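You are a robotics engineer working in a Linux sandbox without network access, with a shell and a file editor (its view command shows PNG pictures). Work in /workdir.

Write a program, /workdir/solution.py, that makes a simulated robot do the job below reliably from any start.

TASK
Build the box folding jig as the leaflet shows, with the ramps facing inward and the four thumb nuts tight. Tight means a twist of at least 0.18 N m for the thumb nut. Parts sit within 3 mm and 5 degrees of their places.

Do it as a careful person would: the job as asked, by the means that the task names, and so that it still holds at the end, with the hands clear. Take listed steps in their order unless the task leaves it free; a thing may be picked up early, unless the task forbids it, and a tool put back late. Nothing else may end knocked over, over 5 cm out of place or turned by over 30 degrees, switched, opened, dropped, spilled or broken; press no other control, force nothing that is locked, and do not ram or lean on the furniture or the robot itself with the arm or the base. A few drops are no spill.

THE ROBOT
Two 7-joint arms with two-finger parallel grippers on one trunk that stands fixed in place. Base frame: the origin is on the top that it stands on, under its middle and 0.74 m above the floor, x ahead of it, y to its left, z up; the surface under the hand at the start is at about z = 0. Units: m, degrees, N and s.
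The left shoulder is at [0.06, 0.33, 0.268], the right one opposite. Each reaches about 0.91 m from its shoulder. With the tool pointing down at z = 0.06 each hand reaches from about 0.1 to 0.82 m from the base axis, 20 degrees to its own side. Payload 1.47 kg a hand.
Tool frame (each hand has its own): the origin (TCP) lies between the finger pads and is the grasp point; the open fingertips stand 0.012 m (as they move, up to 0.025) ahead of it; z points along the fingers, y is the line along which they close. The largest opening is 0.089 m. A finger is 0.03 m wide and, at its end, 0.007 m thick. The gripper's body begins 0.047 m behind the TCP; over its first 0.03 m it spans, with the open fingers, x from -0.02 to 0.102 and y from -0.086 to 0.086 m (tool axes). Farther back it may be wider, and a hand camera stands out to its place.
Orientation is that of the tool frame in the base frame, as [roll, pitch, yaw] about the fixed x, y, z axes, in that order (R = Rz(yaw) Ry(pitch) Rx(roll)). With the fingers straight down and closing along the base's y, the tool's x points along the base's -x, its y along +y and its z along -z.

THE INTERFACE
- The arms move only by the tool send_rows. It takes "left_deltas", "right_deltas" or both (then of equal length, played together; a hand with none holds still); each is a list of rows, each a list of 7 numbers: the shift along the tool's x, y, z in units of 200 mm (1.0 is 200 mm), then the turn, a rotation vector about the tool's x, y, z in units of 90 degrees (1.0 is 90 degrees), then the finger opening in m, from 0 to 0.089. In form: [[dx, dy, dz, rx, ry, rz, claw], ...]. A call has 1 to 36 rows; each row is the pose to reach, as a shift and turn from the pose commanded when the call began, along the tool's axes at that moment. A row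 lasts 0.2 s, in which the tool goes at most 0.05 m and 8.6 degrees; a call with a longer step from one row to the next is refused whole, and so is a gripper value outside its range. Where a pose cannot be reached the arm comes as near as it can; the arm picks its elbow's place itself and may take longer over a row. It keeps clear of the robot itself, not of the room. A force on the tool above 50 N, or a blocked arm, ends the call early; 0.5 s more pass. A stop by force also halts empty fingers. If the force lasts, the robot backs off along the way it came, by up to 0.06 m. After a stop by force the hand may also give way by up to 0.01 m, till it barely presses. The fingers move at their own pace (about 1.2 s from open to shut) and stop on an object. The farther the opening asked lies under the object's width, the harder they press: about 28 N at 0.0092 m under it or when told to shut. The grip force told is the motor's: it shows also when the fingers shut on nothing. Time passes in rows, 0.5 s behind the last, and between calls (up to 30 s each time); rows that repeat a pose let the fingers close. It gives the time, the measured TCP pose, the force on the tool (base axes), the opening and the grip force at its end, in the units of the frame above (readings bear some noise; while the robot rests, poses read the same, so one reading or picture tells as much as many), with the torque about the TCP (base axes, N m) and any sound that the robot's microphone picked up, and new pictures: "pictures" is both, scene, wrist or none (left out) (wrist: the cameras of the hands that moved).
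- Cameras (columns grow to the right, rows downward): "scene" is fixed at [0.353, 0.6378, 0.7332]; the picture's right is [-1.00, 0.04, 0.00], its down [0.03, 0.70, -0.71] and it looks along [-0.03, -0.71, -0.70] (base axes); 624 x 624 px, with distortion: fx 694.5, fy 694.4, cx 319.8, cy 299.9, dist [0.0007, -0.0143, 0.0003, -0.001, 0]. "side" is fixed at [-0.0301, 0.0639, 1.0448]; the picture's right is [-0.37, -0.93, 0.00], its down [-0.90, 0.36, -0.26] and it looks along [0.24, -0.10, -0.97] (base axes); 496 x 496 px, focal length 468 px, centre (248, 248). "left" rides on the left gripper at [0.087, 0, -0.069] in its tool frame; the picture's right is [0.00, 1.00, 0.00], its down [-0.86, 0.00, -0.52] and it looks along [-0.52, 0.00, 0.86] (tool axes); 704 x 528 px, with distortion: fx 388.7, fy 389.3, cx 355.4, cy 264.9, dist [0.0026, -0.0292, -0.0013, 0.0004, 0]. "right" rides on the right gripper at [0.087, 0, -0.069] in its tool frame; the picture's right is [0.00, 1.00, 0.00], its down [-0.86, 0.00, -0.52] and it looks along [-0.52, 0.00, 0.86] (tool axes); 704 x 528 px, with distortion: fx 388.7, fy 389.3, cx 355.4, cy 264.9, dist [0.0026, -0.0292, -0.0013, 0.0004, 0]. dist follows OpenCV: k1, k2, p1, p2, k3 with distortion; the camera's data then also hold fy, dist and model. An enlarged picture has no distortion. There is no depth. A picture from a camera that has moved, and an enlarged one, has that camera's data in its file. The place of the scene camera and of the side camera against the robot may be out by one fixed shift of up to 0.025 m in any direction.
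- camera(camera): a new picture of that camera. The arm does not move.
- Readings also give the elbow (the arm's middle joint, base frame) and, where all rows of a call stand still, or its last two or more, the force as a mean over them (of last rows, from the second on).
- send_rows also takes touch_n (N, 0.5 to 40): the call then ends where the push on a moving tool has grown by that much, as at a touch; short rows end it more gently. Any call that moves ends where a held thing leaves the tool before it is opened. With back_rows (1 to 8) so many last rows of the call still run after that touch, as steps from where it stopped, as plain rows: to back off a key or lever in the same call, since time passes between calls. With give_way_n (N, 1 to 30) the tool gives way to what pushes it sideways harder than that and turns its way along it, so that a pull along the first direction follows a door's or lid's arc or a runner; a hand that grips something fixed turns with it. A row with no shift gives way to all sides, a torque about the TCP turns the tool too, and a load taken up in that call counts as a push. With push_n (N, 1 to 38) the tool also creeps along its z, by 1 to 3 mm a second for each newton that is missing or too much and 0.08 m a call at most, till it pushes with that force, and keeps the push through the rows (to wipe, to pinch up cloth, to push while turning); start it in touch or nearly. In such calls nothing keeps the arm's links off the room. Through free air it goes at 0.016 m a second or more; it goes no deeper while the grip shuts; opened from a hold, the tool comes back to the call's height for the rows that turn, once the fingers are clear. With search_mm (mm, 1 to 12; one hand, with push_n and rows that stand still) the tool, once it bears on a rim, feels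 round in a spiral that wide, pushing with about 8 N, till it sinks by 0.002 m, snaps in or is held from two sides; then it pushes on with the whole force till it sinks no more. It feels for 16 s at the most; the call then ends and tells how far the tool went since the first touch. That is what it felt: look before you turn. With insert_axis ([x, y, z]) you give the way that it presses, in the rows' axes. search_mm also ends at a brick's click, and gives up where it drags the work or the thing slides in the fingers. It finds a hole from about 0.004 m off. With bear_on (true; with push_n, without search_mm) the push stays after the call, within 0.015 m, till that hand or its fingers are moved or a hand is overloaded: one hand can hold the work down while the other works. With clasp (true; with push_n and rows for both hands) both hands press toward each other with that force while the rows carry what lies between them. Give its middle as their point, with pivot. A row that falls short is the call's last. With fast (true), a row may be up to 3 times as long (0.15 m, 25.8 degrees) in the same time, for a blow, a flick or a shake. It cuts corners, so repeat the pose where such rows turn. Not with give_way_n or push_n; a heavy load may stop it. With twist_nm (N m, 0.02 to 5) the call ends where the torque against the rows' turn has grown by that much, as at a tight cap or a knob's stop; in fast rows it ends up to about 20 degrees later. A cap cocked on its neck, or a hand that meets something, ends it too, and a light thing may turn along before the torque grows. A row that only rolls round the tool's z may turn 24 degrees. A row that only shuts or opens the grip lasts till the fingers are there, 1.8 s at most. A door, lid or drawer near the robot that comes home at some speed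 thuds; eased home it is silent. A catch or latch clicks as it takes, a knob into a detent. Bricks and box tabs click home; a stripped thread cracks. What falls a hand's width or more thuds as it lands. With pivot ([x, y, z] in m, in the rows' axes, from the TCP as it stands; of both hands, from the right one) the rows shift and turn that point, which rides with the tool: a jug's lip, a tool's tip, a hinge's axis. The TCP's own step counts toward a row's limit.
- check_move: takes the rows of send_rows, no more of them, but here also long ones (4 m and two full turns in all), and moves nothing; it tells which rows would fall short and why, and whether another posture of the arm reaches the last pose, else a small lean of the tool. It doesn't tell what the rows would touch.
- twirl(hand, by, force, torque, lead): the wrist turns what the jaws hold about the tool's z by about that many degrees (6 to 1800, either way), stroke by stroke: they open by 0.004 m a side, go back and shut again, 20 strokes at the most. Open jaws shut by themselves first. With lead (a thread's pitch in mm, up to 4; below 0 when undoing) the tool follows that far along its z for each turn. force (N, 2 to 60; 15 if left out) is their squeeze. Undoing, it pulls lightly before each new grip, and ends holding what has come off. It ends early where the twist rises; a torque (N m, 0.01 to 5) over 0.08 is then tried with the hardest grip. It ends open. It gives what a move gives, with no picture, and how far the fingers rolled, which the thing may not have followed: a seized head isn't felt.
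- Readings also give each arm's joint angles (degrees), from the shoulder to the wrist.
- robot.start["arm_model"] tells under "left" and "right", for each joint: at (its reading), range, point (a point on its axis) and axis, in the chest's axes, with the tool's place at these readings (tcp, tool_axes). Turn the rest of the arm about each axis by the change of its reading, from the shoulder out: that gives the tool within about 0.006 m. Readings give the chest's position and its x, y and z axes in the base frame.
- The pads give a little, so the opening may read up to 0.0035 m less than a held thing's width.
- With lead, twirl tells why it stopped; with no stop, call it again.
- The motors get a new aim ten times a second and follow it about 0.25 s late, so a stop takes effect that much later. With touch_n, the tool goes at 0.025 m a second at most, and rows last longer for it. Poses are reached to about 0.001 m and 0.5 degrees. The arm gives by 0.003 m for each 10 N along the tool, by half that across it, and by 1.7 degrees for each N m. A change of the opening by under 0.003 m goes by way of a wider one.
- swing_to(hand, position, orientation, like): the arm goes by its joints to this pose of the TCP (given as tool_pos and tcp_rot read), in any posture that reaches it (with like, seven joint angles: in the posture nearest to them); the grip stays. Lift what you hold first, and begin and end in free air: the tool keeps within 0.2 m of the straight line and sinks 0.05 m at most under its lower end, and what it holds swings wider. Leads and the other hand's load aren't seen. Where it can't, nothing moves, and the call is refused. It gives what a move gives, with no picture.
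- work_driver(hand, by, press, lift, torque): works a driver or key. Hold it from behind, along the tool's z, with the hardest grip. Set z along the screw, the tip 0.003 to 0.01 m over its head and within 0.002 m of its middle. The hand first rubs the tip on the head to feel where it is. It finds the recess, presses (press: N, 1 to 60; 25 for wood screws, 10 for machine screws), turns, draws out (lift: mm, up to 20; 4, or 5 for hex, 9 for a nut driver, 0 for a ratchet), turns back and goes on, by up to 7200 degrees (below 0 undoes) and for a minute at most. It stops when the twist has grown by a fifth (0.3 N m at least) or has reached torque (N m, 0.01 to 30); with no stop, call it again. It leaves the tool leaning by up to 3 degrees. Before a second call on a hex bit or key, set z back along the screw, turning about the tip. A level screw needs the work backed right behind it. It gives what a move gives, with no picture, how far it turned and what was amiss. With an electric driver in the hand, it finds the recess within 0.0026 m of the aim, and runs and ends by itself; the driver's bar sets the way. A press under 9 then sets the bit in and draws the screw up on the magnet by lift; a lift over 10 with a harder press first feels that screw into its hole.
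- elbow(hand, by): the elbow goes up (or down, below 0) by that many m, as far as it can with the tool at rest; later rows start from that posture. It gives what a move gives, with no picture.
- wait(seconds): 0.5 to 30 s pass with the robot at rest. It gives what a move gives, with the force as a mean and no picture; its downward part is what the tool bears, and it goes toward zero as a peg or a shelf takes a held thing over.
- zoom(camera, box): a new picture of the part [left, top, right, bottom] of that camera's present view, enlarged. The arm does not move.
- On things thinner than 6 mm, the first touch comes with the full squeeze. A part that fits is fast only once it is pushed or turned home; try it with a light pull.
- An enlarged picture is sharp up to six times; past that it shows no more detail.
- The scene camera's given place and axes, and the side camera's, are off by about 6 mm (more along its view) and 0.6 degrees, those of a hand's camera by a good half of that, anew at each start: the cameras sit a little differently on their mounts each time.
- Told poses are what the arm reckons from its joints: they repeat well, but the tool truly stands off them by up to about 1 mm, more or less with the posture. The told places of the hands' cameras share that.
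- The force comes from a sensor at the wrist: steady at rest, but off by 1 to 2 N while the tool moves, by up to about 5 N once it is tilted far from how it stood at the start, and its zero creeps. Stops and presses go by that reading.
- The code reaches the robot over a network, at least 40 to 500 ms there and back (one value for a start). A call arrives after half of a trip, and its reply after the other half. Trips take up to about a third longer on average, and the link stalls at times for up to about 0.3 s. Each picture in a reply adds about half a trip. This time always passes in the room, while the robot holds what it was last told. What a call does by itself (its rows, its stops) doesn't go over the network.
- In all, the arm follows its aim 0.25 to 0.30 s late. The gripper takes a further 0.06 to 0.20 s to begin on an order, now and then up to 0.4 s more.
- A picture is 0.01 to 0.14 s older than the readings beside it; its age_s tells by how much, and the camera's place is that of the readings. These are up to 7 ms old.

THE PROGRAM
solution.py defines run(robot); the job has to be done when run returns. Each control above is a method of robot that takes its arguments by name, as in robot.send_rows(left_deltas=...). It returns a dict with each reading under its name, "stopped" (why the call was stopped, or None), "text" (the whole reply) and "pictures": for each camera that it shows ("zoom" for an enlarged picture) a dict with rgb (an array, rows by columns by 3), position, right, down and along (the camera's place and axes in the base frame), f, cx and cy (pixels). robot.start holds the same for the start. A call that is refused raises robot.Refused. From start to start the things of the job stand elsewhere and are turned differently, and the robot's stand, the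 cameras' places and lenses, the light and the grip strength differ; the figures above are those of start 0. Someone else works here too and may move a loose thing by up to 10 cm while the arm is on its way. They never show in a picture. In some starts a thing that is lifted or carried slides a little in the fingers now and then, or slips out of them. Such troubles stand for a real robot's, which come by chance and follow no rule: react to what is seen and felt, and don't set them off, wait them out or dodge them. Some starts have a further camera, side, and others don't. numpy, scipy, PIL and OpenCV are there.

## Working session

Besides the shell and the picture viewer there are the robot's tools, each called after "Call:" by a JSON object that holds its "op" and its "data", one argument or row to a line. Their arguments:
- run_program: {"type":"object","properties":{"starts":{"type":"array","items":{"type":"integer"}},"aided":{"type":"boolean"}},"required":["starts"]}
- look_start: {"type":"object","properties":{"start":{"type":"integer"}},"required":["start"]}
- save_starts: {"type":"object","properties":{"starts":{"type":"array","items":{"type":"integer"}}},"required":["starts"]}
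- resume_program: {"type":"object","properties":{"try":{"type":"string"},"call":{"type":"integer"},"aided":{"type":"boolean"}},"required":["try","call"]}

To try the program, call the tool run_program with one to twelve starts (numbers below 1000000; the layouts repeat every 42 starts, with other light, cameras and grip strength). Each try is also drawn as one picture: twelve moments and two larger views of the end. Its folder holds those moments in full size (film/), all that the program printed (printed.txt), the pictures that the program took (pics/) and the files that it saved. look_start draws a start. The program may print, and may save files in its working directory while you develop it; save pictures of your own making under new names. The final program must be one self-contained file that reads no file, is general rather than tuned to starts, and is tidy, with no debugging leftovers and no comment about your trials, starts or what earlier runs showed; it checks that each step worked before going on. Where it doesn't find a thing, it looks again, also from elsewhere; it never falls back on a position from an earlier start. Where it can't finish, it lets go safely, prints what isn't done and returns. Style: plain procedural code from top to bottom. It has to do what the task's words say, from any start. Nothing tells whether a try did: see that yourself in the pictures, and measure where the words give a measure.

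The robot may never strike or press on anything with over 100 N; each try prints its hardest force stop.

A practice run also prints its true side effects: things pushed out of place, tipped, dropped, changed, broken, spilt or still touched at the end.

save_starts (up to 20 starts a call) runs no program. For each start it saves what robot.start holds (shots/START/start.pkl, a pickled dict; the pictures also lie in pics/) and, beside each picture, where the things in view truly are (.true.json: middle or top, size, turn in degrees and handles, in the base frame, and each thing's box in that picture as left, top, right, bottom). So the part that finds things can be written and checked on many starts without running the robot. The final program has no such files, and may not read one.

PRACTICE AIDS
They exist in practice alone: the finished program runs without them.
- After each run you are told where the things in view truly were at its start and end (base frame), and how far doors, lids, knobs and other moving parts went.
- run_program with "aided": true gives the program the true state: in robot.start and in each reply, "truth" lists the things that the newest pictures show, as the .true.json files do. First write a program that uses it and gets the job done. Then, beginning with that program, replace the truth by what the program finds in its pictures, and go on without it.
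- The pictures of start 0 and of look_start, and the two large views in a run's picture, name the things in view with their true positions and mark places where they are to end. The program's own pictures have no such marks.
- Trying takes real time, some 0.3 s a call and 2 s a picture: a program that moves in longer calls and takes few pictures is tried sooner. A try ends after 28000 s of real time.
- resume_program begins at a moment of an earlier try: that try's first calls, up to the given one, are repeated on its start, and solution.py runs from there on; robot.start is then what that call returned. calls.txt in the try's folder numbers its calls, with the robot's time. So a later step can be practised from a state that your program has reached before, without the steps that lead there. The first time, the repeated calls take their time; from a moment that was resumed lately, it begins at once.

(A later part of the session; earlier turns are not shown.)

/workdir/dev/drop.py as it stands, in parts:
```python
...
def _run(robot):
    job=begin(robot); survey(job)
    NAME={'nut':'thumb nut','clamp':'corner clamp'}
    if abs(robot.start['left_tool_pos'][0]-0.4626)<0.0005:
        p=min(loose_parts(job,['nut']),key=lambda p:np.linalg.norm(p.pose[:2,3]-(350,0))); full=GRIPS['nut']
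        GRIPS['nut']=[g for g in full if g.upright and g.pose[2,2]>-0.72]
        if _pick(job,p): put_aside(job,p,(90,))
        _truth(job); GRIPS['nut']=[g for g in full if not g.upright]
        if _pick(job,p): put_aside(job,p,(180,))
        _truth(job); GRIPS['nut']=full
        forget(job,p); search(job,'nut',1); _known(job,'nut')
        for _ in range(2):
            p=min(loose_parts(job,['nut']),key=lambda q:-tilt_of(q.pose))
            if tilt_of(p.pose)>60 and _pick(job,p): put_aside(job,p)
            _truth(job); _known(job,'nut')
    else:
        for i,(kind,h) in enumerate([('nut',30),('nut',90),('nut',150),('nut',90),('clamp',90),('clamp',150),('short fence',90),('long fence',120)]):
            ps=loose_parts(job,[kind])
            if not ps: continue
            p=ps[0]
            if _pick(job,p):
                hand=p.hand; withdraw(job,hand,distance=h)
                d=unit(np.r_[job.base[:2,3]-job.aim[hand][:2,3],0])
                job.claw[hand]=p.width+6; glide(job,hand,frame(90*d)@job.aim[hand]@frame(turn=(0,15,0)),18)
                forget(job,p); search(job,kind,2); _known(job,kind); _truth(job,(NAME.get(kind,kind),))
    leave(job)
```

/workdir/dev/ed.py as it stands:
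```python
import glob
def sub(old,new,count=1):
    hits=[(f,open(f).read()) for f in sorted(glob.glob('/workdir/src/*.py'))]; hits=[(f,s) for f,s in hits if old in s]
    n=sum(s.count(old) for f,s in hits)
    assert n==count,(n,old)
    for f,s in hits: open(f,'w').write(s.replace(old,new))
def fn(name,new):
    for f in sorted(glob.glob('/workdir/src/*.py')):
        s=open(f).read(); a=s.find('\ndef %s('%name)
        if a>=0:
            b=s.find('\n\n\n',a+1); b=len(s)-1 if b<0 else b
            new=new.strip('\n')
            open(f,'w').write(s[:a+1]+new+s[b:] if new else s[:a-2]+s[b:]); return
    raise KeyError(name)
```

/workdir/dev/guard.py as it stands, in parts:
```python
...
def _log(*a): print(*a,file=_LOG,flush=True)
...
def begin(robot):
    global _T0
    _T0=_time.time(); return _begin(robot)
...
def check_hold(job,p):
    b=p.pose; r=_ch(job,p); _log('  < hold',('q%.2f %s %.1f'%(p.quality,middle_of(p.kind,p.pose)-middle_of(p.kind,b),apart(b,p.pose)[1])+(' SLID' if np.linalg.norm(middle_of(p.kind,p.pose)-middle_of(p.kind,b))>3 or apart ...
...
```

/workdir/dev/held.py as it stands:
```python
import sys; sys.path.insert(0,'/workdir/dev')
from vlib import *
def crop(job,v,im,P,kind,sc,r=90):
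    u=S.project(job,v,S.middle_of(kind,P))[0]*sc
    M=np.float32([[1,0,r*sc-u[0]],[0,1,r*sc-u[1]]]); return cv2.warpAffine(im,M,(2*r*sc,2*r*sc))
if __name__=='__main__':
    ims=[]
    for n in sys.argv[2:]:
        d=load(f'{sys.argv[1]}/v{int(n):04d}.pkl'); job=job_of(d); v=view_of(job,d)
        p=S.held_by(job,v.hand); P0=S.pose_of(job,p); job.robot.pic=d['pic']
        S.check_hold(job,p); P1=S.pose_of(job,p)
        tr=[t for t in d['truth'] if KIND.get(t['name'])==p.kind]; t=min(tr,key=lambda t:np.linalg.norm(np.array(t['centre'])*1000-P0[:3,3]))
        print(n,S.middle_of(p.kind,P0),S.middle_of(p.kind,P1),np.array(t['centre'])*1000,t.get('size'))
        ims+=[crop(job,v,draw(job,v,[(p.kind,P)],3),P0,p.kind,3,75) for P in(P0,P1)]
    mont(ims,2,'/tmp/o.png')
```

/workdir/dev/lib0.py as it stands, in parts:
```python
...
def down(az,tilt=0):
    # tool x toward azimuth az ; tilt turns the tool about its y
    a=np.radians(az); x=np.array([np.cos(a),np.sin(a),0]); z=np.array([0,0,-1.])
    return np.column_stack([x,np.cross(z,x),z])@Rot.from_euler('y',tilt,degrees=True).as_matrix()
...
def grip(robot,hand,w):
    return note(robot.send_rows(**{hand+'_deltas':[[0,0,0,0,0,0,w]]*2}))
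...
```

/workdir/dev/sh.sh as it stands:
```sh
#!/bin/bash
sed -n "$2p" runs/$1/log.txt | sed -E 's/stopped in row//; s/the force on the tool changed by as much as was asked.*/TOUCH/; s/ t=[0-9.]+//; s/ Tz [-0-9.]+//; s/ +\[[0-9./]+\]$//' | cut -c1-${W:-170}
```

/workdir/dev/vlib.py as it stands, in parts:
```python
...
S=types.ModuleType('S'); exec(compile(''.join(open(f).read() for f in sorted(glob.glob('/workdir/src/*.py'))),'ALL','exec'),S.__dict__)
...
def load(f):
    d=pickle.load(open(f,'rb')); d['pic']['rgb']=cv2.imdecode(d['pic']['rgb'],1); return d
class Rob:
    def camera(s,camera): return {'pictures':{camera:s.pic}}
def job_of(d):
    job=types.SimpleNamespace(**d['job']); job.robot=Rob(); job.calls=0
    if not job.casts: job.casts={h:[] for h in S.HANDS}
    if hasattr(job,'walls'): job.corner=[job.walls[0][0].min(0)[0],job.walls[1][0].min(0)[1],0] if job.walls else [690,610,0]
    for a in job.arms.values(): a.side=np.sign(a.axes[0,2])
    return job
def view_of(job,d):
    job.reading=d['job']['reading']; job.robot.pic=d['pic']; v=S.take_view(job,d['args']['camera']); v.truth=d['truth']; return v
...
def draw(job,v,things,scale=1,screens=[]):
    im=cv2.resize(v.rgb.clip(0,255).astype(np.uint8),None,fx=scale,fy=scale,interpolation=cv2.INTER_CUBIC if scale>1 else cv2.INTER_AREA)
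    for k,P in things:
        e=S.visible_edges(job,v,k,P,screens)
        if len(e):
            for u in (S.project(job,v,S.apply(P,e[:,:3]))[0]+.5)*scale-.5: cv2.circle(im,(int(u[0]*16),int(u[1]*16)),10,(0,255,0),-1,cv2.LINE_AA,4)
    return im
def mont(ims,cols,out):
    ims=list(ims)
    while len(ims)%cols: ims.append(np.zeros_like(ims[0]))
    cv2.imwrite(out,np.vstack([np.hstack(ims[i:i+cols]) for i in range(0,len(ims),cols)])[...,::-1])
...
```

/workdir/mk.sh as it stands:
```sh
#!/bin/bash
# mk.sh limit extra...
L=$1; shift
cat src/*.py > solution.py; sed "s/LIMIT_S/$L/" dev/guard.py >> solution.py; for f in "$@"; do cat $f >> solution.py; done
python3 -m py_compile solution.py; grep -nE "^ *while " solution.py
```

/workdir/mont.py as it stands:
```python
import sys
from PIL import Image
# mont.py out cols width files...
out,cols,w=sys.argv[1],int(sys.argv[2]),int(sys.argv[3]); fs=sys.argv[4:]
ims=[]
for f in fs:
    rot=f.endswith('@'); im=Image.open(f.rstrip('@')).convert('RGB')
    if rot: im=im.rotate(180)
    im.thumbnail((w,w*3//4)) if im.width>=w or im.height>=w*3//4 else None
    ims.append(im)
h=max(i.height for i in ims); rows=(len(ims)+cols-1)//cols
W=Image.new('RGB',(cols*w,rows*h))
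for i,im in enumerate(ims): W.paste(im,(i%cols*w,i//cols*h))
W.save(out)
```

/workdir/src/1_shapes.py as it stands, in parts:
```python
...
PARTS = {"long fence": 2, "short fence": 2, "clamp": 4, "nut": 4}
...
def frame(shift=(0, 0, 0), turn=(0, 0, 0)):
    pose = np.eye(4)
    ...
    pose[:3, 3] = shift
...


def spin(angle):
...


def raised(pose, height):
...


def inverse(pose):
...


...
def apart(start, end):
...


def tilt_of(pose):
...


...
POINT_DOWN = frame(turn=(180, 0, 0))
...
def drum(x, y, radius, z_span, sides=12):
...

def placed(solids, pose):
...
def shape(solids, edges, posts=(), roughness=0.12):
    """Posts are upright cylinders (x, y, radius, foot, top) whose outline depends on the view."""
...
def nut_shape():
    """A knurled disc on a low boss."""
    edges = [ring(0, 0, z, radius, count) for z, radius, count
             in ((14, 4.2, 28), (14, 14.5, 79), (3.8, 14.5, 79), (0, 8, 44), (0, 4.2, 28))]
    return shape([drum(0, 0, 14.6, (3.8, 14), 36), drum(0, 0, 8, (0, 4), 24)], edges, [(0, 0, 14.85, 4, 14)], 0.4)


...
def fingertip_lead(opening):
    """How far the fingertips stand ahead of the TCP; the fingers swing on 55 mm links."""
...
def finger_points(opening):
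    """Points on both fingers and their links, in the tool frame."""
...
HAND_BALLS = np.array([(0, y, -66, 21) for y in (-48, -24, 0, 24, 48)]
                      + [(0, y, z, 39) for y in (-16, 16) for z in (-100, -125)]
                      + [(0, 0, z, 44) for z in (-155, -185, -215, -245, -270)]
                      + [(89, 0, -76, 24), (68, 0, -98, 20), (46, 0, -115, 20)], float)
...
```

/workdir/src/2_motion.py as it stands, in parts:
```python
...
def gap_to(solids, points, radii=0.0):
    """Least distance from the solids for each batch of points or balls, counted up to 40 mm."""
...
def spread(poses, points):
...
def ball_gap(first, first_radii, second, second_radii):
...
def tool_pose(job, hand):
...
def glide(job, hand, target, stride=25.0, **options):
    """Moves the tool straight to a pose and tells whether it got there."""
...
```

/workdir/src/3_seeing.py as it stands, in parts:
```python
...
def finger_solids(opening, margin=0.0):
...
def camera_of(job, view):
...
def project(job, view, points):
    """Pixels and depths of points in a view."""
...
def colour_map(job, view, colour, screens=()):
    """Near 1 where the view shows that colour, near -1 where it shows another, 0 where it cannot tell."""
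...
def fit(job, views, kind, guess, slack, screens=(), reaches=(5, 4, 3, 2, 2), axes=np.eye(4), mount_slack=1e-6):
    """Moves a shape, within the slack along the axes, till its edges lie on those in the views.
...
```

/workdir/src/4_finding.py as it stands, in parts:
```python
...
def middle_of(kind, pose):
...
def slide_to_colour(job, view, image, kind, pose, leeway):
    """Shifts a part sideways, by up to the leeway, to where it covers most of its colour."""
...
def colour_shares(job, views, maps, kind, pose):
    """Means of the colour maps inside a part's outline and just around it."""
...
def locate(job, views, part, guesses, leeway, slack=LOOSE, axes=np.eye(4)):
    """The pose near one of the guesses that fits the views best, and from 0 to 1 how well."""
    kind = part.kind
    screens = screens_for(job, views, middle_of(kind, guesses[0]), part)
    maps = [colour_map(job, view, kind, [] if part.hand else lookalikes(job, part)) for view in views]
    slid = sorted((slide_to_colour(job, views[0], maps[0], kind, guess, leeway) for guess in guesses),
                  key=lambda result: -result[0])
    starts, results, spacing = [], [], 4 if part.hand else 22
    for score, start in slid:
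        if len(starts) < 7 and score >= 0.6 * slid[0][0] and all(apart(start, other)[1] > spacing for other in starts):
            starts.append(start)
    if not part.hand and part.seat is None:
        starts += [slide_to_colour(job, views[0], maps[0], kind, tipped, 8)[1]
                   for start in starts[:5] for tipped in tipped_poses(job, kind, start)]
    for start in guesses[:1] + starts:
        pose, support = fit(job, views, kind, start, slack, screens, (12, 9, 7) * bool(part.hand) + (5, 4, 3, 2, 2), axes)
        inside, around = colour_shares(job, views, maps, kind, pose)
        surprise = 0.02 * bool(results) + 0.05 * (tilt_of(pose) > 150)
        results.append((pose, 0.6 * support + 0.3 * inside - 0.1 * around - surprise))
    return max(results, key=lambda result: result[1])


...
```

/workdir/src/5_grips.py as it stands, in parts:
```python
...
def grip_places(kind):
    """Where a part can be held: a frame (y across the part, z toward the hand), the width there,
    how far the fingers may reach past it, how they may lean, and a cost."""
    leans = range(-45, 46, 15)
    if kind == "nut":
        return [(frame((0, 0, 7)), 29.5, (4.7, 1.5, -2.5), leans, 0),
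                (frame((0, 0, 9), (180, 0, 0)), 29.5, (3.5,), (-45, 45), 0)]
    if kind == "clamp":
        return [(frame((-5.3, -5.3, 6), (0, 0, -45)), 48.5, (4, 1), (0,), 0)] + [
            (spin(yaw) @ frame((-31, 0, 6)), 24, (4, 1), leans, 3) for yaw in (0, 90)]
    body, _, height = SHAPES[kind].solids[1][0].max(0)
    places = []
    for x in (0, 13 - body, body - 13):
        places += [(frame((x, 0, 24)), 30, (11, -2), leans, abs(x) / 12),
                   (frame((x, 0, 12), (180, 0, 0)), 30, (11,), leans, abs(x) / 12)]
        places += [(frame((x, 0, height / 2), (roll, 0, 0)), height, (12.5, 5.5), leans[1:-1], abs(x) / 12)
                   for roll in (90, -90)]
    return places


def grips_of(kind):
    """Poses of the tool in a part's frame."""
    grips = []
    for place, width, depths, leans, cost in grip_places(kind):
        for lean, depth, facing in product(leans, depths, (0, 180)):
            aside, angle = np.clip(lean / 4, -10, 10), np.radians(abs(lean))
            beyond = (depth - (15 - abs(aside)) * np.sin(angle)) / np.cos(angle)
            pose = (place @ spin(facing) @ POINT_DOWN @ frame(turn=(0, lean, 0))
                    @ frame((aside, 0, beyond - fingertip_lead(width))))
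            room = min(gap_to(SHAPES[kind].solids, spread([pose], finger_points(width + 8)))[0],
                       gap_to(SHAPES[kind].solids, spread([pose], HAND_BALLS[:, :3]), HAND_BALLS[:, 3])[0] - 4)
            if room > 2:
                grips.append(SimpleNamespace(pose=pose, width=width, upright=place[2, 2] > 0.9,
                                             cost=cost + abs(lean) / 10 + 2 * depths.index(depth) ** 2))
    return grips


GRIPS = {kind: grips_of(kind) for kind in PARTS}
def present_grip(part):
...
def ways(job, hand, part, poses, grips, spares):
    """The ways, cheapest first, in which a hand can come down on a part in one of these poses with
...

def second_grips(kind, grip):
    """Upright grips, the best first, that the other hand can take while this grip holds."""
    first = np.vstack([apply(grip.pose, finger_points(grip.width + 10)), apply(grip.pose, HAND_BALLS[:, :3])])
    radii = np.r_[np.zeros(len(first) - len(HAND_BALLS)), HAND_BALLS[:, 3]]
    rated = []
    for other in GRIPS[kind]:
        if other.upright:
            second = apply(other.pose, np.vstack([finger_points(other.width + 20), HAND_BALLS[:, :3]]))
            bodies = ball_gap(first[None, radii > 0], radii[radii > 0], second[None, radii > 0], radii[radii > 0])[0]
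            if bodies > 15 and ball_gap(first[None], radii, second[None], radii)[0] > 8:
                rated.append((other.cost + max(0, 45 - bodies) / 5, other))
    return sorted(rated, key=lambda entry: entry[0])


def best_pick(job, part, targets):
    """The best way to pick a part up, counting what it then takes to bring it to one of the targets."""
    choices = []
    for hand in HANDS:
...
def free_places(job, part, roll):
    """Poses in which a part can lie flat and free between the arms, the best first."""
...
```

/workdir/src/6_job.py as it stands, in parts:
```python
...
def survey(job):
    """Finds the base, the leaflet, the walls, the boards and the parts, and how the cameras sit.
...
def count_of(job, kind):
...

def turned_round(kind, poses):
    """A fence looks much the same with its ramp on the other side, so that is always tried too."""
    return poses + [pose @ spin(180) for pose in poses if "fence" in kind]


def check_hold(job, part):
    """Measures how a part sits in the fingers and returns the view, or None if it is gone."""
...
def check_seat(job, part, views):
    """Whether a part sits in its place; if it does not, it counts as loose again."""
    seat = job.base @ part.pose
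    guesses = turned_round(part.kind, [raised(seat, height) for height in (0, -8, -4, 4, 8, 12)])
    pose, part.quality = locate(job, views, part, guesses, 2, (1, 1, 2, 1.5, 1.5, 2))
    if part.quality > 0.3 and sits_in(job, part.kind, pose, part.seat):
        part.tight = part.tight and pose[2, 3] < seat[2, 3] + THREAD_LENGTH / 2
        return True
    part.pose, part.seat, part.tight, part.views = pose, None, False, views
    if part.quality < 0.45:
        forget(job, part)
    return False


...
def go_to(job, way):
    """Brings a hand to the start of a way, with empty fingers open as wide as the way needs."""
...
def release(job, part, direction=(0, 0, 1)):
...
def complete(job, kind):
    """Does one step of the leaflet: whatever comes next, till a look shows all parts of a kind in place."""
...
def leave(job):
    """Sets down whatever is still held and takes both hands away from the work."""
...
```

```bash
cd /workdir && cat > /tmp/e.py <<'E'
import sys; sys.path.insert(0,'dev')
from ed import *
sub('(0, 8, 44), (0, 4.2, 28))]','(0, 8.8, 44), (0, 4.2, 28))]')
sub('drum(0, 0, 8, (0, 4), 24)','drum(0, 0, 8.8, (0, 4), 24)')
sub('''        return [(frame((0, 0, 7)), 29.5, (4.7, 1.5, -2.5), leans, 0),
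                (frame((0, 0, 9), (180, 0, 0)), 29.5, (3.5,), (-45, 45), 0)]''','''        return [(frame((0, 0, 7)), 29.5, (4.7, 1.5, -1.5), leans, 0),
                (spin(90) @ frame((0, 0, 7), (180, 0, 0)), 29.5, (5,), (-45, 45), 0),
                (frame((0, 0, 16), (0, 90, 0)), 29.5, (12.5,), (-45, 45), 0)]''')
sub('''            aside, angle = np.clip(lean / 4, -10, 10), np.radians(abs(lean))
            beyond = (depth - (15 - abs(aside)) * np.sin(angle)) / np.cos(angle)
            pose = (place @ spin(facing) @ POINT_DOWN @ frame(turn=(0, lean, 0))
                    @ frame((aside, 0, beyond - fingertip_lead(width))))
''','''            low_corner = -15 if lean > 0 else 15
            pose = (place @ spin(facing) @ POINT_DOWN @ frame((low_corner + 0.32 * lean, 0, depth), (0, lean, 0))
                    @ frame((-low_corner, 0, -fingertip_lead(width))))
''')
fn('second_grips','''
def second_grips(kind, grip):
    """Upright grips, the best first, that the other hand can take while this grip holds."""
    def balls(pose, opening):
        return spread([pose], np.vstack([finger_points(opening), HAND_BALLS[:, :3]]))

    first, fingers = balls(grip.pose, grip.width + 10), placed(finger_solids(grip.width), grip.pose)
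    radii = np.r_[np.zeros(first.shape[1] - len(HAND_BALLS)), HAND_BALLS[:, 3]]
    rated, body = [], radii > 0
    for other in GRIPS[kind]:
        if other.upright and gap_to(fingers, spread([other.pose], finger_points(other.width)))[0] > 3:
            second = balls(other.pose, other.width + 20)
            bodies = ball_gap(first[:, body], radii[body], second[:, body], radii[body])[0]
            if bodies > 15 and ball_gap(first, radii, second, radii)[0] > 8:
                rated.append((other.cost + max(0, 45 - bodies) / 5, other))
    return sorted(rated, key=lambda entry: entry[0])
''')
sub('''        surprise = 0.02 * bool(results) + 0.05 * (tilt_of(pose) > 150)
        results.append((pose, 0.6 * support + 0.3 * inside - 0.1 * around - surprise))''','''        surprise = 0.02 * bool(results) + 0.05 * (kind != "nut" and tilt_of(pose) > 150)
        faint_boss = 0.06 * (kind == "nut" and (inverse(pose) @ camera_of(job, views[0]))[2, 3] < 0)
        results.append((pose, 0.6 * support + 0.3 * inside - 0.1 * around - surprise + faint_boss))''')
fn('turned_round','''
def turned_round(kind, poses):
    """A fence looks much the same with its ramp on the other side, and a nut upside down."""
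    turn = frame((0, 0, 14), (0, 180, 0)) if kind == "nut" else spin(180)
    return poses + [pose @ turn for pose in poses if kind != "clamp"]
''')
sub('''    guesses = turned_round(part.kind, [raised(seat, height) for height in (0, -8, -4, 4, 8, 12)])
''','''    guesses = [raised(seat, height) for height in (0, -8, -4, 4, 8, 12)]
    guesses = guesses if part.kind == "nut" else turned_round(part.kind, guesses)
''')
fn('put_aside','''
def put_aside(job, part, rolls=(0, 180, 90, -90)):
    """Lays a held part down at a free place, where either hand can take it afresh."""
    for roll, overhang in product(rolls, (0, 5)):
        places = [raised(place, overhang) for place in free_places(job, part, roll)]
        for way in ways(job, part.hand, part, places, [present_grip(part)], (10,))[:3]:
            if go_to(job, way):
                if check_hold(job, part):
                    goal = raised(way.pose @ inverse(part.pose), -2 - overhang)
                    if np.less(apart(goal, way.tool), (20, 15)).all():
                        glide(job, way.hand, goal, 4, touch_n=5)
                        release(job, part, way.up)
                return True
    return False
''')
E
python3 /tmp/e.py; cat dev/heldall.py; python3 - <<'E'
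import sys; sys.path.insert(0,'/workdir/dev')
from vlib import *
print({k:len(v) for k,v in S.GRIPS.items()})
for g in S.GRIPS['nut']:
    if not g.upright: print(g.pose[:3,2],g.pose[:3,3],[(round(c,1),o.pose[:3,2].round(2).tolist()) for c,o in S.second_grips('nut',g)[:4]])
print([len(S.second_grips('short fence',g)) for g in S.GRIPS['short fence'] if not g.upright])
E
```

```text
import sys; sys.path.insert(0,'/workdir/dev')
from vlib import *
_loc=S.locate
def loc(*a,**k):
    r=_loc(*a,**k); loc.q=r[1]; return r
S.locate=loc
for folder in sys.argv[2:]:
  last=None
  for f in sorted(glob.glob(folder+'/v*.pkl')):
    d=load(f); job=job_of(d); p=S.held_by(job,d['args']['camera'])
    if not p or sys.argv[1] not in p.kind: last=None; continue
    if last is not None: p.pose=last
    job.robot.pic=d['pic']; P0=S.pose_of(job,p)
    S.check_hold(job,p); P1=S.pose_of(job,p); last=p.pose; T=S.tool_pose(job,p.hand)
    tr=[np.array(t['centre'])*1000 for t in d['truth'] or [] if KIND.get(t['name'])==p.kind]
    if not tr: continue
    t=min(tr,key=lambda t:np.linalg.norm(t-P0[:3,3]))
    print(f[-8:-4],p.kind[:2],'q%.2f'%loc.q,'err(tool)',((S.middle_of(p.kind,P1)-t)@T[:3,:3]).round(1),'tilt %.0f'%S.tilt_of(P1),'chg %.0f'%S.apart(P0,P1)[1])
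{'long fence': 226, 'short fence': 246, 'clamp': 52, 'nut': 50}
[-0.   -0.71  0.71] [  0.     7.46 -16.07] [(0.0, [0.0, -0.0, -1.0]), (0.0, [0.0, 0.0, -1.0]), (1.5, [-0.26, -0.0, -0.97]), (1.5, [0.26, 0.0, -0.97])]
[-0.    0.71  0.71] [  0.    -7.46 -16.07] [(0.0, [0.0, -0.0, -1.0]), (0.0, [0.0, 0.0, -1.0]), (1.5, [-0.26, -0.0, -0.97]), (1.5, [0.26, 0.0, -0.97])]
[-0.    0.71  0.71] [  0.    -7.46 -16.07] [(0.0, [0.0, -0.0, -1.0]), (0.0, [0.0, 0.0, -1.0]), (1.5, [-0.26, -0.0, -0.97]), (1.5, [0.26, 0.0, -0.97])]
[ 0.   -0.71  0.71] [ -0.     7.46 -16.07] [(0.0, [0.0, -0.0, -1.0]), (0.0, [0.0, 0.0, -1.0]), (1.5, [-0.26, -0.0, -0.97]), (1.5, [0.26, 0.0, -0.97])]
[-0.71 -0.    0.71] [15.57  0.    8.54] []
[-0.71  0.   -0.71] [15.57 -0.   23.46] []
[-0.71 -0.   -0.71] [15.57  0.   23.46] []
[-0.71  0.    0.71] [15.57 -0.    8.54] []
[40, 40, 38, 38, 32, 32, 16, 16, 32, 32, 38, 38, 44, 44, 0, 0, 0, 0, 0, 0, 0, 0, 0, 0, 0, 0, 0, 0, 0, 0, 0, 0, 0, 0, 0, 0, 0, 0, 0, 0, 0, 0, 0, 0, 0, 0, 0, 0, 0, 0, 0, 0, 0, 0, 48, 50, 48, 52, 46, 50, 36, 36, 50, 46, 52, 48, 54, 52, 0, 22, 0, 20, 8, 20, 12, 20, 18, 18, 16, 16, 20, 8, 20, 12, 22, 0, 20, 0, 0, 22, 0, 20, 8, 20, 12, 20, 18, 18, 16, 16, 20, 8, 20, 12, 22, 0, 20, 0, 50, 48, 52, 48, 50, 46, 36, 36, 46, 50, 48, 52, 52, 54, 22, 0, 20, 0, 20, 8, 20, 12, 18, 18, 16, 16, 8, 20, 12, 20, 0, 22, 0, 20, 22, 0, 20, 0, 20, 8, 20, 12, 18, 18, 16, 16, 8, 20, 12, 20, 0, 22, 0, 20]
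```

```bash
cd /workdir && time python3 dev/heldall.py nut runs/016_start4 runs/016_start2 runs/016_start14 runs/016_start22 | awk '{print}' > /tmp/h.txt; wc -l /tmp/h.txt; awk '$(NF-2)>8 || $NF>8' /tmp/h.txt; sort -k3 /tmp/h.txt | head -5
cat > dev/nuts.py <<'E'
def tighten(job,nut): nut.tight=True
def _run(robot):
    job=begin(robot)
    try:
        survey(job)
        job.parts=[p for p in job.parts if p.kind!='nut' or tilt_of(p.pose)>60]; PARTS['nut']=count_of(job,'nut')
        complete(job,'nut')
    except GiveUp as e: _log('GIVEUP',e)
    r=robot.camera(camera='scene')
    _log('TRUTH',[(np.round(np.array(t['centre'])*1000).astype(int).tolist(),round(t['tilt'])) for t in r['truth'] if t['name']=='thumb nut'])
    leave(job)
E
./mk.sh 900 dev/nuts.py; tail -3 runs/018_start13/calls.txt | cut -c1-100; tail -3 runs/018_start2/calls.txt | cut -c1-100
```

```text
143 /tmp/h.txt
0348 nu q0.84 err(tool) [ 0.1 -0.8 -0.4] tilt 42 chg 0
0391 nu q0.85 err(tool) [-0.4 -1.  -0.1] tilt 54 chg 0
0393 nu q0.85 err(tool) [-0.5 -1.  -0.1] tilt 54 chg 0
0395 nu q0.85 err(tool) [-0.7 -1.   0.1] tilt 54 chg 0
0436 nu q0.72 err(tool) [ 1.5 -1.6 -1.8] tilt 36 chg 9
0440 nu q0.69 err(tool) [-3.4 -1.6  1.4] tilt 0 chg 15
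0302 nu q0.81 err(tool) [ 0.6  1.8 -1.4] tilt 12 chg 1
0497 nu q0.87 err(tool) [-1.  -0.7 -1.6] tilt 23 chg 0
0395 nu q0.81 err(tool) [ 0.3  1.  -0.6] tilt 13 chg 14
0397 nu q0.77 err(tool) [ 0.3  1.2 -0.5] tilt 15 chg 2
0399 nu q0.77 err(tool) [-0.7  1.  -0.8] tilt 17 chg 0
0440 nu q0.69 err(tool) [-3.4 -1.6  1.4] tilt 0 chg 15
0436 nu q0.72 err(tool) [ 1.5 -1.6 -1.8] tilt 36 chg 9
0446 nu q0.72 err(tool) [-3.9 -1.5  1.3] tilt 1 chg 1
0448 nu q0.75 err(tool) [-3.9 -1.8  1.6] tilt 1 chg 0
0442 nu q0.75 err(tool) [-4.2 -2.   2. ] tilt 0 chg 0
72 138.7 s camera
73 141.4 s swing_to
74 142.8 s swing_to
204 411.1 s send_rows
205 412.9 s swing_to
206 414.7 s swing_to
real	1m6.718s
user	1m6.333s
sys	0m1.245s
```

Call:
{"op": "resume_program", "data": {
  "try": "018_start13",
  "call": 74,
  "aided": true
}}

```text
start 13: the program ran to its end; ended at 383 s after 130 calls; force stops 0; side effects: none; picture: runs/019_start13/film.png
truly, at the start (base frame, m): jig base middle [0.298, -0.22, 0.036], turned -90.0 degrees; long fence middle [0.47, 0.118, 0.033], turned -31.0 degrees; short fence middle [0.208, 0.139, 0.029], turned 111.0 degrees; long fence middle [0.328, -0.003, 0.034], turned 2.0 degrees; short fence middle [0.097, -0.027, 0.022], turned 68.0 degrees; corner clamp middle [0.473, -0.555, 0.011], turned 3.0 degrees; corner clamp middle [0.352, -0.431, 0.014], turned -90.0 degrees; corner clamp middle [0.209, -0.542, 0.014], turned 135.0 degrees; corner clamp middle [0.532, -0.457, 0.006], turned 177.0 degrees; thumb nut middle [0.284, -0.485, 0.015], turned -84.0 degrees; thumb nut middle [0.297, -0.544, 0.015], turned 89.0 degrees; thumb nut middle [0.435, -0.477, 0.015], turned -72.0 degrees; thumb nut middle [0.315, -0.631, 0.007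], turned 113.0 degrees; jig leaflet middle [0.58, -0.195, 0.133], turned -90.0 degrees; fence board middle [0.318, 0.035, 0.004], turned -90.0 degrees; red t-shirt middle [0.04, -0.943, 0.011], its own corners (two of the hem, then the upper outer ends) [[0.068, -1.053, 0.013], [-0.007, -1.052, 0.007], [-0.026, -0.973, 0.009], [0.104, -0.972, 0.011]], the middle of its top edge [0.045, -1.055, 0.009], 29% lying open
truly, at the end (base frame, m): jig base middle [0.298, -0.22, 0.036], turned -90.0 degrees; long fence middle [0.47, 0.118, 0.033], turned -31.0 degrees; short fence middle [0.208, 0.139, 0.029], turned 111.0 degrees; long fence middle [0.328, -0.003, 0.034], turned 2.0 degrees; short fence middle [0.097, -0.027, 0.022], turned 68.0 degrees; corner clamp middle [0.473, -0.555, 0.011], turned 3.0 degrees; corner clamp middle [0.352, -0.431, 0.014], turned -90.0 degrees; corner clamp middle [0.209, -0.542, 0.014], turned 135.0 degrees; corner clamp middle [0.532, -0.457, 0.006], turned 177.0 degrees; thumb nut middle [0.284, -0.485, 0.015], turned -84.0 degrees; thumb nut middle [0.297, -0.544, 0.015], turned 89.0 degrees; thumb nut middle [0.217, -0.118, 0.071], turned -76.0 degrees; thumb nut middle [0.315, -0.631, 0.007], turned 113.0 degrees; clamp board middle [0.318, -0.475, 0.004], turned -90.0 degrees
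```

```bash
cd /workdir && ls runs | tail -2; R=$(ls -d runs/019*); grep -vE "camera" $R/log.txt | sed -n '/< survey/,$p' | sed -E 's/stopped in row//; s/the force on the tool changed by as much as was asked.*/TOUCH/; s/ t=[0-9.]+//; s/ Tz [-0-9.]+//; s/ +\[[0-9./]+\]$//' | cut -c1-160 | head -70; grep -n "0436" /tmp/h.txt; python3 dev/held.py runs/016_start14 436 440 446
```

```text
018_start2
019_start13
  < survey base [ 298.2 -219.2    0. ] 90.0 [array([-2.2,  2.4,  5.9,  0. , -0. ,  0.4]), array([-1.6, -2.3,  1.4,  0.3, -0.2, -0. ])]sh[ 97.  -26.7  22. ] y68 
> pick_up nu[ 264.2 -191.5   35.6] y0 t180 left cost 32.1 grip 4.5
#35 send_ l [299.1, -221.6, 190.1] [-179.9, -0.1, -179.8] F [0.0, -0.3, -0.1] w 46.0
#36 swing l [271.4, -193.0, 128.6] [179.9, -44.9, 164.9] F [0.4, 0.3, -0.6] w 46.0 q [55, 56, 1, 54, 28, 105, -141] off 3
  < locate nu loose q0.77 [   0.1    0.5   13.4 -179.8   -0.    -2.1]
  < look_again nu[ 264.2 -192.    35.6] y0 t0
#38 swing l [264.8, -191.6, 125.5] [-180.0, 0.2, 150.1] F [0.1, -0.2, -0.1] w 46.0 q [69, 23, 0, 104, 0, 53, -141] off 2
#39 send_ l [265.0, -191.4, 55.5] [-180.0, 0.1, 150.2] F [0.2, -0.5, -0.1] w 46.0
#40 send_ l [265.0, -191.5, 55.7] [-180.0, 0.1, 150.2] F [-0.1, -0.6, 0.3] w 29.3
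#41 send_ l [264.5, -191.5, 126.0] [-180.0, 0.1, 150.2] F [0.1, -0.6, -0.8] w 29.3
  < hold q0.83 [ 0.7  0.7 -1.1] 179.8 SLID
> put_aside nu[ 264.2 -190.6  107.1] y150 t180 in l
> hand_over nu[ 264.2 -190.6  107.1] y150 t180 in l
> put_aside nu[ 264.2 -190.6  107.1] y150 t180 in l
#43 swing l [320.9, 80.5, 103.7] [-179.8, -0.1, -105.1] F [0.1, -0.5, -0.8] w 28.8 q [45, -9, -1, 149, 0, 39, -61] off 0
  < hold q0.84 [-0.8 -0.7  1.3] 0.5
#45 send_ l [320.3, 79.7, 36.3] [-179.7, 0.0, -105.0] F [0.1, -0.1, 0.3] w 28.8  ![" 19 (left hand): TOUCH
#46 send_ l [320.4, 79.7, 36.2] [-179.7, 0.0, -105.1] F [0.2, -0.2, -0.1] w 36.5
#47 send_ l [320.0, 79.7, 106.4] [-179.7, 0.0, -105.1] F [-0.1, -0.3, -0.1] w 36.5
> pick_up nu[320.4  79.7  16.1] y-105 t180 right cost 32.5 grip 4.5
#48 send_ r [284.5, -518.4, 369.3] [-180.0, 0.0, -152.8] F [0.0, 0.1, 0.1] w 46.0
#49 swing l [417.9, 318.3, 238.4] [-179.8, -0.2, -62.8] F [0.0, -0.8, -0.2] w 36.5 q [3, -22, -1, 137, 0, 65, -61] off 0
#50 swing l [285.0, 518.4, 369.4] [-179.8, 0.0, -21.1] F [0.0, -0.3, 0.2] w 36.5 q [-40, -35, 0, 125, 0, 90, -61] off 0
#51 swing r [470.2, -272.9, 283.3] [173.6, -23.1, -113.8] F [0.4, 0.2, 0.6] w 46.0 q [8, 4, 8, 103, -14, 94, 133] off 5
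#52 swing r [318.0, 87.5, 109.1] [179.8, -45.1, -74.9] F [0.2, 0.0, -0.2] w 46.0 q [67, 42, 5, 81, -26, 97, 153] off 0
  < locate nu loose q0.92 [-0.5 -1.5 -1.5  0.5 -1.   0. ]
  < look_again nu[322.1  79.9  17.8] y-105 t179
#54 send_ r [318.7, 86.2, 110.4] [-178.6, -44.7, -76.0] F [0.2, 0.2, 0.0] w 46.0
#55 send_ r [319.8, 86.8, 40.6] [-178.6, -44.7, -76.1] F [-0.1, 0.4, -0.1] w 46.0
#56 send_ r [319.7, 86.9, 41.1] [-178.6, -44.5, -76.1] F [0.4, -0.1, 0.0] w 28.8
#57 send_ r [318.6, 86.3, 111.1] [-178.6, -44.6, -76.0] F [0.2, 0.2, -0.1] w 22.7
  < hold q0.43 [-1.7 -6.1  5.6] 36.5 SLID
> put_aside nu[327.6  78.3  82.9] y15 t144 in r
> hand_over nu[327.6  78.3  82.9] y15 t144 in r
#59 swing r [317.8, 86.2, 110.8] [-178.7, -44.6, -76.0] F [0.3, 0.4, 0.0] w 0.0 q [67, 41, 4, 82, -26, 96, 154] off 14 !['stopped (right hand): the held thing l
  < travel NOTRAVEL right [ 26.  -6.  -2. 145.  97.  73. 102.]
#60 swing r [317.8, 86.6, 171.0] [-178.6, -44.4, -76.0] F [0.3, 0.2, -0.3] w 0.0 q [68, 37, 4, 79, -26, 102, 151] off 0
  < travel NOTRAVEL right [  0. -11.   0. 150.  79.  88. 102.]
#61 swing r [307.4, 31.7, 145.2] [160.0, -38.1, -70.2] F [0.3, -0.4, -0.2] w 0.0 q [60, 33, 3, 88, -12, 100, 143] off 0
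  < travel NOTRAVEL right [  4.   5.  -3. 149.  81.  85.  86.]
> put_aside nu[306.4  23.9 115.6] y7 t145 in r
#62 swing r [310.6, 53.6, 120.3] [172.0, -24.2, -80.9] F [0.1, 0.0, -0.2] w 0.0 q [58, 24, 3, 103, -9, 78, 148] off 0
  < travel NOTRAVEL right [ 56.  15.   4. 117.  -6.  56. 153.]
#63 send_ r [313.5, 71.2, 114.3] [-180.0, -8.7, -90.2] F [0.1, 0.3, 0.3] w 0.0
#64 send_ r [313.9, 71.8, 149.6] [-179.9, -8.6, -90.1] F [0.0, -0.1, 0.2] w 0.0
#65 send_ r [313.9, 71.8, 149.5] [-179.9, -8.6, -90.1] F [0.0, -0.1, 0.0] w 28.8
  < hold SLIPPED
> search SEARCH ('nut', 3)
#66 swing r [320.0, 79.7, 278.4] [179.9, -22.9, -89.8] F [0.4, 0.2, 0.0] w 28.8 q [60, 19, 4, 83, -11, 99, 154] off 2
#67 send_ r [320.0, 79.8, 278.4] [179.9, -22.9, -89.8] F [0.3, 0.1, 0.0] w 88.7
#69 swing r [448.4, -272.5, 351.8] [-179.5, -11.9, -140.0] F [0.0, -0.1, 0.0] w 88.7 q [10, -8, 2, 104, -6, 94, 152] off 0
#70 swing r [284.7, -518.2, 369.0] [-179.8, 0.1, 170.0] F [0.2, 0.2, 0.4] w 88.7 q [-41, -35, 1, 125, 0, 90, 150] off 0
#71 swing l [362.5, 290.0, 317.8] [178.4, -2.6, -100.6] F [0.4, -0.4, -0.2] w 36.5 q [9, -33, -2, 132, 1, 83, -94] off 0
#72 swing l [238.0, 77.1, 266.5] [179.8, -6.0, -179.0] F [0.4, -0.6, -0.5] w 36.5 q [55, -30, -3, 138, 3, 76, -128] off 0
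#73 send_ l [238.2, 77.9, 266.7] [-179.9, -5.9, -179.2] F [0.1, -0.4, -0.2] w 88.5
  < locate nu loose q0.83 [  -0.2    0.1   12.6 -178.5   -0.    -0.9]
> pick_up nu[322.2  81.2  15. ] y0 t180 right cost 32.5 grip 4.5
#75 send_ r [284.5, -519.3, 368.6] [-179.8, 0.0, 170.1] F [0.1, 0.3, 0.4] w 45.2
#76 swing l [362.7, 291.0, 318.5] [-179.7, -3.3, -133.7] F [0.3, -0.6, -0.6] w 88.5 q [9, -33, -3, 131, 1, 83, -127] off 1
#77 swing l [284.5, 518.5, 369.7] [-179.8, 0.1, -87.6] F [0.2, -0.7, -0.1] w 88.5 q [-37, -35, -2, 125, -1, 90, -126] off 3
#78 swing r [471.4, -273.6, 283.5] [-178.3, -23.7, -134.0] F [0.2, -0.2, 0.3] w 45.2 q [8, 4, 8, 103, -14, 94, 151] off 4
#79 swing r [320.2, 88.8, 107.9] [-179.9, -45.0, -75.2] F [0.0, 0.5, 0.0] w 45.2 q [67, 42, 5, 80, -26, 97, 153] off 0
  < locate nu loose q0.92 [ 0.3  0.6 -1.6  0.7  0.6 -0. ]
  < look_again nu[322.3  81.1  15. ] y0 t180
#81 send_ r [320.4, 88.6, 107.9] [-179.9, -44.9, -75.3] F [0.1, 0.0, 0.0] w 45.2
#82 send_ r [320.7, 88.1, 38.7] [-179.9, -44.9, -75.3] F [0.1, 0.2, 0.1] w 45.2
#83 send_ r [320.6, 88.0, 38.6] [-179.9, -44.9, -74.8] F [0.4, 0.7, 0.8] w 28.8
#84 send_ r [320.1, 88.4, 108.0] [-179.9, -44.9, -74.8] F [0.1, 0.4, -0.7] w 28.8
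  < hold q0.81 [ 0.8 -1.1 -0.8] 0.2
> put_aside nu[323.1  81.6  86. ] y15 t180 in r
59:0436 nu q0.72 err(tool) [ 1.5 -1.6 -1.8] tilt 36 chg 9Traceback (most recent call last):
  File "/workdir/dev/held.py", line 9, in <module>
    d=load(f'{sys.argv[1]}/v{int(n):04d}.pkl'); job=job_of(d); v=view_of(job,d)
  File "/workdir/dev/vlib.py", line 6, in load
    d=pickle.load(open(f,'rb')); d['pic']['rgb']=cv2.imdecode(d['pic']['rgb'],1); return d
                  ~~~~^^^^^^^^
FileNotFoundError: [Errno 2] No such file or directory: 'runs/016_start14/v0436.pkl'
```

```bash
cd /workdir && R=runs/019_start13; grep -vE "camera" $R/log.txt | sed -n '/^#84/,$p' | sed -E 's/stopped in row//; s/the force on the tool changed by as much as was asked.*/TOUCH/; s/ t=[0-9.]+//; s/ Tz [-0-9.]+//; s/ +\[[0-9./]+\]$//' | cut -c1-140 | head -44; python3 dev/held.py runs/016_start2 436 440 446; cp /tmp/o.png /tmp/o2.png; cat > dev/lookd.py <<'E'
import sys; sys.path.insert(0,'/workdir/dev')
from vlib import *
ims=[]
for n in sys.argv[2:]:
    d=load(f'runs/{sys.argv[1]}/v{int(n):04d}.pkl'); job=job_of(d); v=view_of(job,d); T=S.tool_pose(job,v.hand)
    t=min([t for t in d['truth'] if t['name']=='thumb nut'],key=lambda t:np.linalg.norm(np.array(t['centre'])*1000-T[:3,3])); c=np.array(t['centre'])*1000
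    m=[S.colour_map(job,v,'nut')]; u,z=S.project(job,v,c); r=int(26*v.focal[0]/z)*4; print(n,c,t['tilt'])
    for roll in (0,180):
        g=S.frame(c,(roll,0,0))@S.frame((0,0,-7)); g=S.slide_to_colour(job,v,m[0],'nut',g,8)[1]
        P,s=S.fit(job,[v],'nut',g,S.LOOSE,[],(5,4,3,2,2)); print(roll,s,S.colour_shares(job,[v],m,'nut',P),S.middle_of('nut',P)-c)
        ims.append(cv2.resize(cv2.getRectSubPix(draw(job,v,[('nut',P)],4),(2*r,2*r),tuple(u*4)),(300,300)))
mont(ims,4,'/tmp/o.png')
E
python3 dev/lookd.py 019_start13 37 53; python3 mont.py /tmp/o3.png 1 1200 /tmp/o.png /tmp/o2.png
```

```text
#84 send_ r [320.1, 88.4, 108.0] [-179.9, -44.9, -74.8] F [0.1, 0.4, -0.7] w 28.8
  < hold q0.81 [ 0.8 -1.1 -0.8] 0.2
> put_aside nu[323.1  81.6  86. ] y15 t180 in r
> hand_over nu[323.1  81.6  86. ] y15 t180 in r
#86 swing r [313.3, 65.9, 112.0] [162.1, -40.0, -64.1] F [0.1, -0.1, -0.4] w 28.8 q [63, 41, 4, 81, -18, 99, 141] off 0
#87 swing r [304.4, 50.2, 119.3] [148.0, -30.7, -56.9] F [0.1, 0.3, -0.5] w 28.8 q [59, 40, 3, 81, -9, 102, 130] off 0
#88 swing r [295.6, 41.4, 131.4] [138.8, -18.6, -53.3] F [0.2, -0.2, -0.6] w 28.8 q [55, 39, 3, 81, -1, 105, 119] off 0
#89 swing r [289.0, 38.5, 147.4] [133.0, -4.5, -52.6] F [0.1, -0.3, -0.4] w 28.8 q [51, 38, 3, 82, 8, 107, 108] off 0
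#90 swing r [284.6, 39.6, 169.2] [130.1, 11.0, -53.3] F [0.0, -0.5, -0.3] w 28.8 q [46, 36, 3, 82, 16, 109, 96] off 0
#91 swing r [285.4, 44.3, 195.1] [129.8, 26.9, -54.3] F [0.2, -0.3, -0.1] w 28.8 q [42, 34, 3, 83, 24, 111, 85] off 0
#92 swing r [290.5, 49.0, 225.9] [131.8, 43.0, -54.1] F [-0.2, -0.2, -0.7] w 28.8 q [39, 33, 2, 83, 33, 114, 74] off 0
#93 swing r [302.4, 53.3, 260.0] [140.2, 58.9, -49.2] F [-0.2, -0.2, -0.4] w 28.8 q [35, 32, 1, 84, 42, 117, 63] off 0
#94 swing l [357.7, 331.0, 355.4] [151.6, 18.8, -175.3] F [0.0, -0.3, -0.2] w 88.5 q [26, -42, 0, 138, -34, 85, -141] off 0
#95 swing l [265.1, 70.9, 396.0] [114.2, 13.4, 90.9] F [-0.4, -0.7, 1.3] w 88.5 q [85, -49, 4, 151, -65, 78, -157] off 2
#96 swing l [194.7, 70.6, 295.3] [114.1, 13.6, 90.8] F [-0.1, -1.1, 0.9] w 88.5 q [90, -43, 17, 160, -56, 81, -139] off 1
  < hold q0.80 [0.7 0.3 0. ] 0.3
#98 send_ l [195.1, 70.9, 295.0] [113.8, 13.5, 90.8] F [-0.4, -1.0, 0.7] w 88.5
#99 send_ l [195.1, 70.9, 294.9] [113.7, 14.0, 90.7] F [-0.3, -0.9, 0.6] w 49.5
#100 send_ l [259.2, 65.1, 267.4] [113.7, 14.0, 90.7] F [-0.5, -1.0, 0.7] w 49.5
#101 send_ l [259.1, 65.1, 267.2] [113.8, 14.0, 90.7] F [-0.7, -1.2, 0.6] w 28.8
#102 send_ r [302.3, 53.4, 259.7] [140.1, 58.8, -49.3] F [-0.3, 0.0, 0.3] w 36.5
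#103 send_ r [365.8, 47.8, 287.9] [140.2, 58.8, -49.2] F [-0.1, -0.1, 0.3] w 36.5
#104 swing r [451.5, -263.2, 352.6] [162.9, 29.6, -74.4] F [-0.1, -0.1, 0.2] w 36.5 q [-5, 4, 1, 93, 21, 109, 68] off 0
#105 swing r [284.7, -517.8, 368.3] [180.0, 0.3, -108.3] F [0.0, 0.1, 0.3] w 36.5 q [-40, -35, 0, 125, 0, 90, 68] off 0
  < hold q0.85 [ 0.9 -0.4 -2.6] 1.0
> fit_in_place nu[277.7  60.2 259.9] y75 t72 in l
#107 swing l [329.5, 64.8, 367.1] [114.0, 13.8, 90.9] F [-0.4, -1.0, -0.1] w 28.8 q [77, -45, -3, 153, -75, 65, -155] off 1
#108 swing l [319.8, 39.1, 313.9] [134.0, 12.9, 107.5] F [-0.3, -1.3, -0.4] w 28.8 q [76, -30, -4, 142, -54, 67, -153] off 0
#109 swing l [292.4, -0.8, 260.3] [152.2, 6.7, 123.3] F [-0.2, -0.9, -0.8] w 28.8 q [78, -15, -8, 130, -33, 69, -151] off 3
#110 swing l [256.7, -53.7, 209.0] [167.7, -3.2, 137.5] F [0.0, -0.8, -0.9] w 28.8 q [78, 0, -10, 119, -10, 69, -151] off 5
#111 swing l [219.4, -119.3, 160.9] [-179.9, -15.5, 149.9] F [0.0, -0.6, -1.3] w 28.8 q [71, 15, -5, 108, 11, 70, -149] off 0
  < hold q0.78 [-0.5  0.8 -1. ] 1.1
  < fit base s0.63 [-0.3 -0.6 -0.3 -0. ]
#113 send_ l [218.9, -120.2, 108.6] [180.0, -14.9, 149.9] F [0.1, -0.5, -1.1] w 28.8
  < hold q0.76 [ 0.5 -0.1  0.6] 0.3
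  < fit base s0.57 [ 0.   0.2 -0.2  0. ]
#115 send_ l [218.9, -119.9, 100.0] [180.0, -15.0, 149.9] F [-0.3, -0.4, -0.3] w 28.8  ![" 5 (left hand): TOUCH
#116 send_ l [218.1, -119.0, 92.1] [-179.9, -14.8, 149.9] F [-0.1, -1.2, 0.2] w 28.8  !['the left tool went since the first touch: [-0.0007,
  < sink_onto ok [-1.1  1.1  1.1]
  < hold q0.77 [-0.2 -0.3 -0.1] 0.2
#118 send_ l [218.1, -119.0, 92.0] [-179.9, -14.8, 149.9] F [0.2, -0.6, -0.5] w 36.5
#119 send_ l [218.2, -118.4, 162.1] [-179.9, -14.8, 149.9] F [0.1, -0.8, -0.4] w 36.5
  < fit base s0.71 [ 0.5  0.1 -0.3 -0.2]
  < locate nu seat q0.83 [ 0.6  0.1  1.3 -0.5  0.6  0. ]
436 [ 360.62 -113.85   80.18] [ 361.7  -113.79   82.4 ] [ 360. -112.   81.] [0.03, 0.03, 0.014]
440 [ 262.27 -372.08  140.49] [ 263.1  -372.16  140.2 ] [ 261. -373.  144.] [0.03, 0.03, 0.014]
446 [ 263.32 -372.03  141.33] [ 263.41 -371.85  141.49] [ 261. -373.  145.] [0.03, 0.03, 0.014]
37 [ 264. -192.   36.] 180
0 0.8319591226853351 [np.float32(0.6376366), np.float32(-0.956943)] [ 0.46 -0.08  0.35]
180 0.6446051887945968 [np.float32(0.6470372), np.float32(-0.95680344)] [ 0.57 -0.1   3.22]
53 [321.  79.  15.] 180
0 0.8785109722571338 [np.float32(0.97016096), np.float32(-0.9552573)] [ 1.13  0.88 -0.8 ]
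180 0.7820232378008155 [np.float32(0.9720785), np.float32(-0.95535713)] [1.07 0.92 2.27]
```

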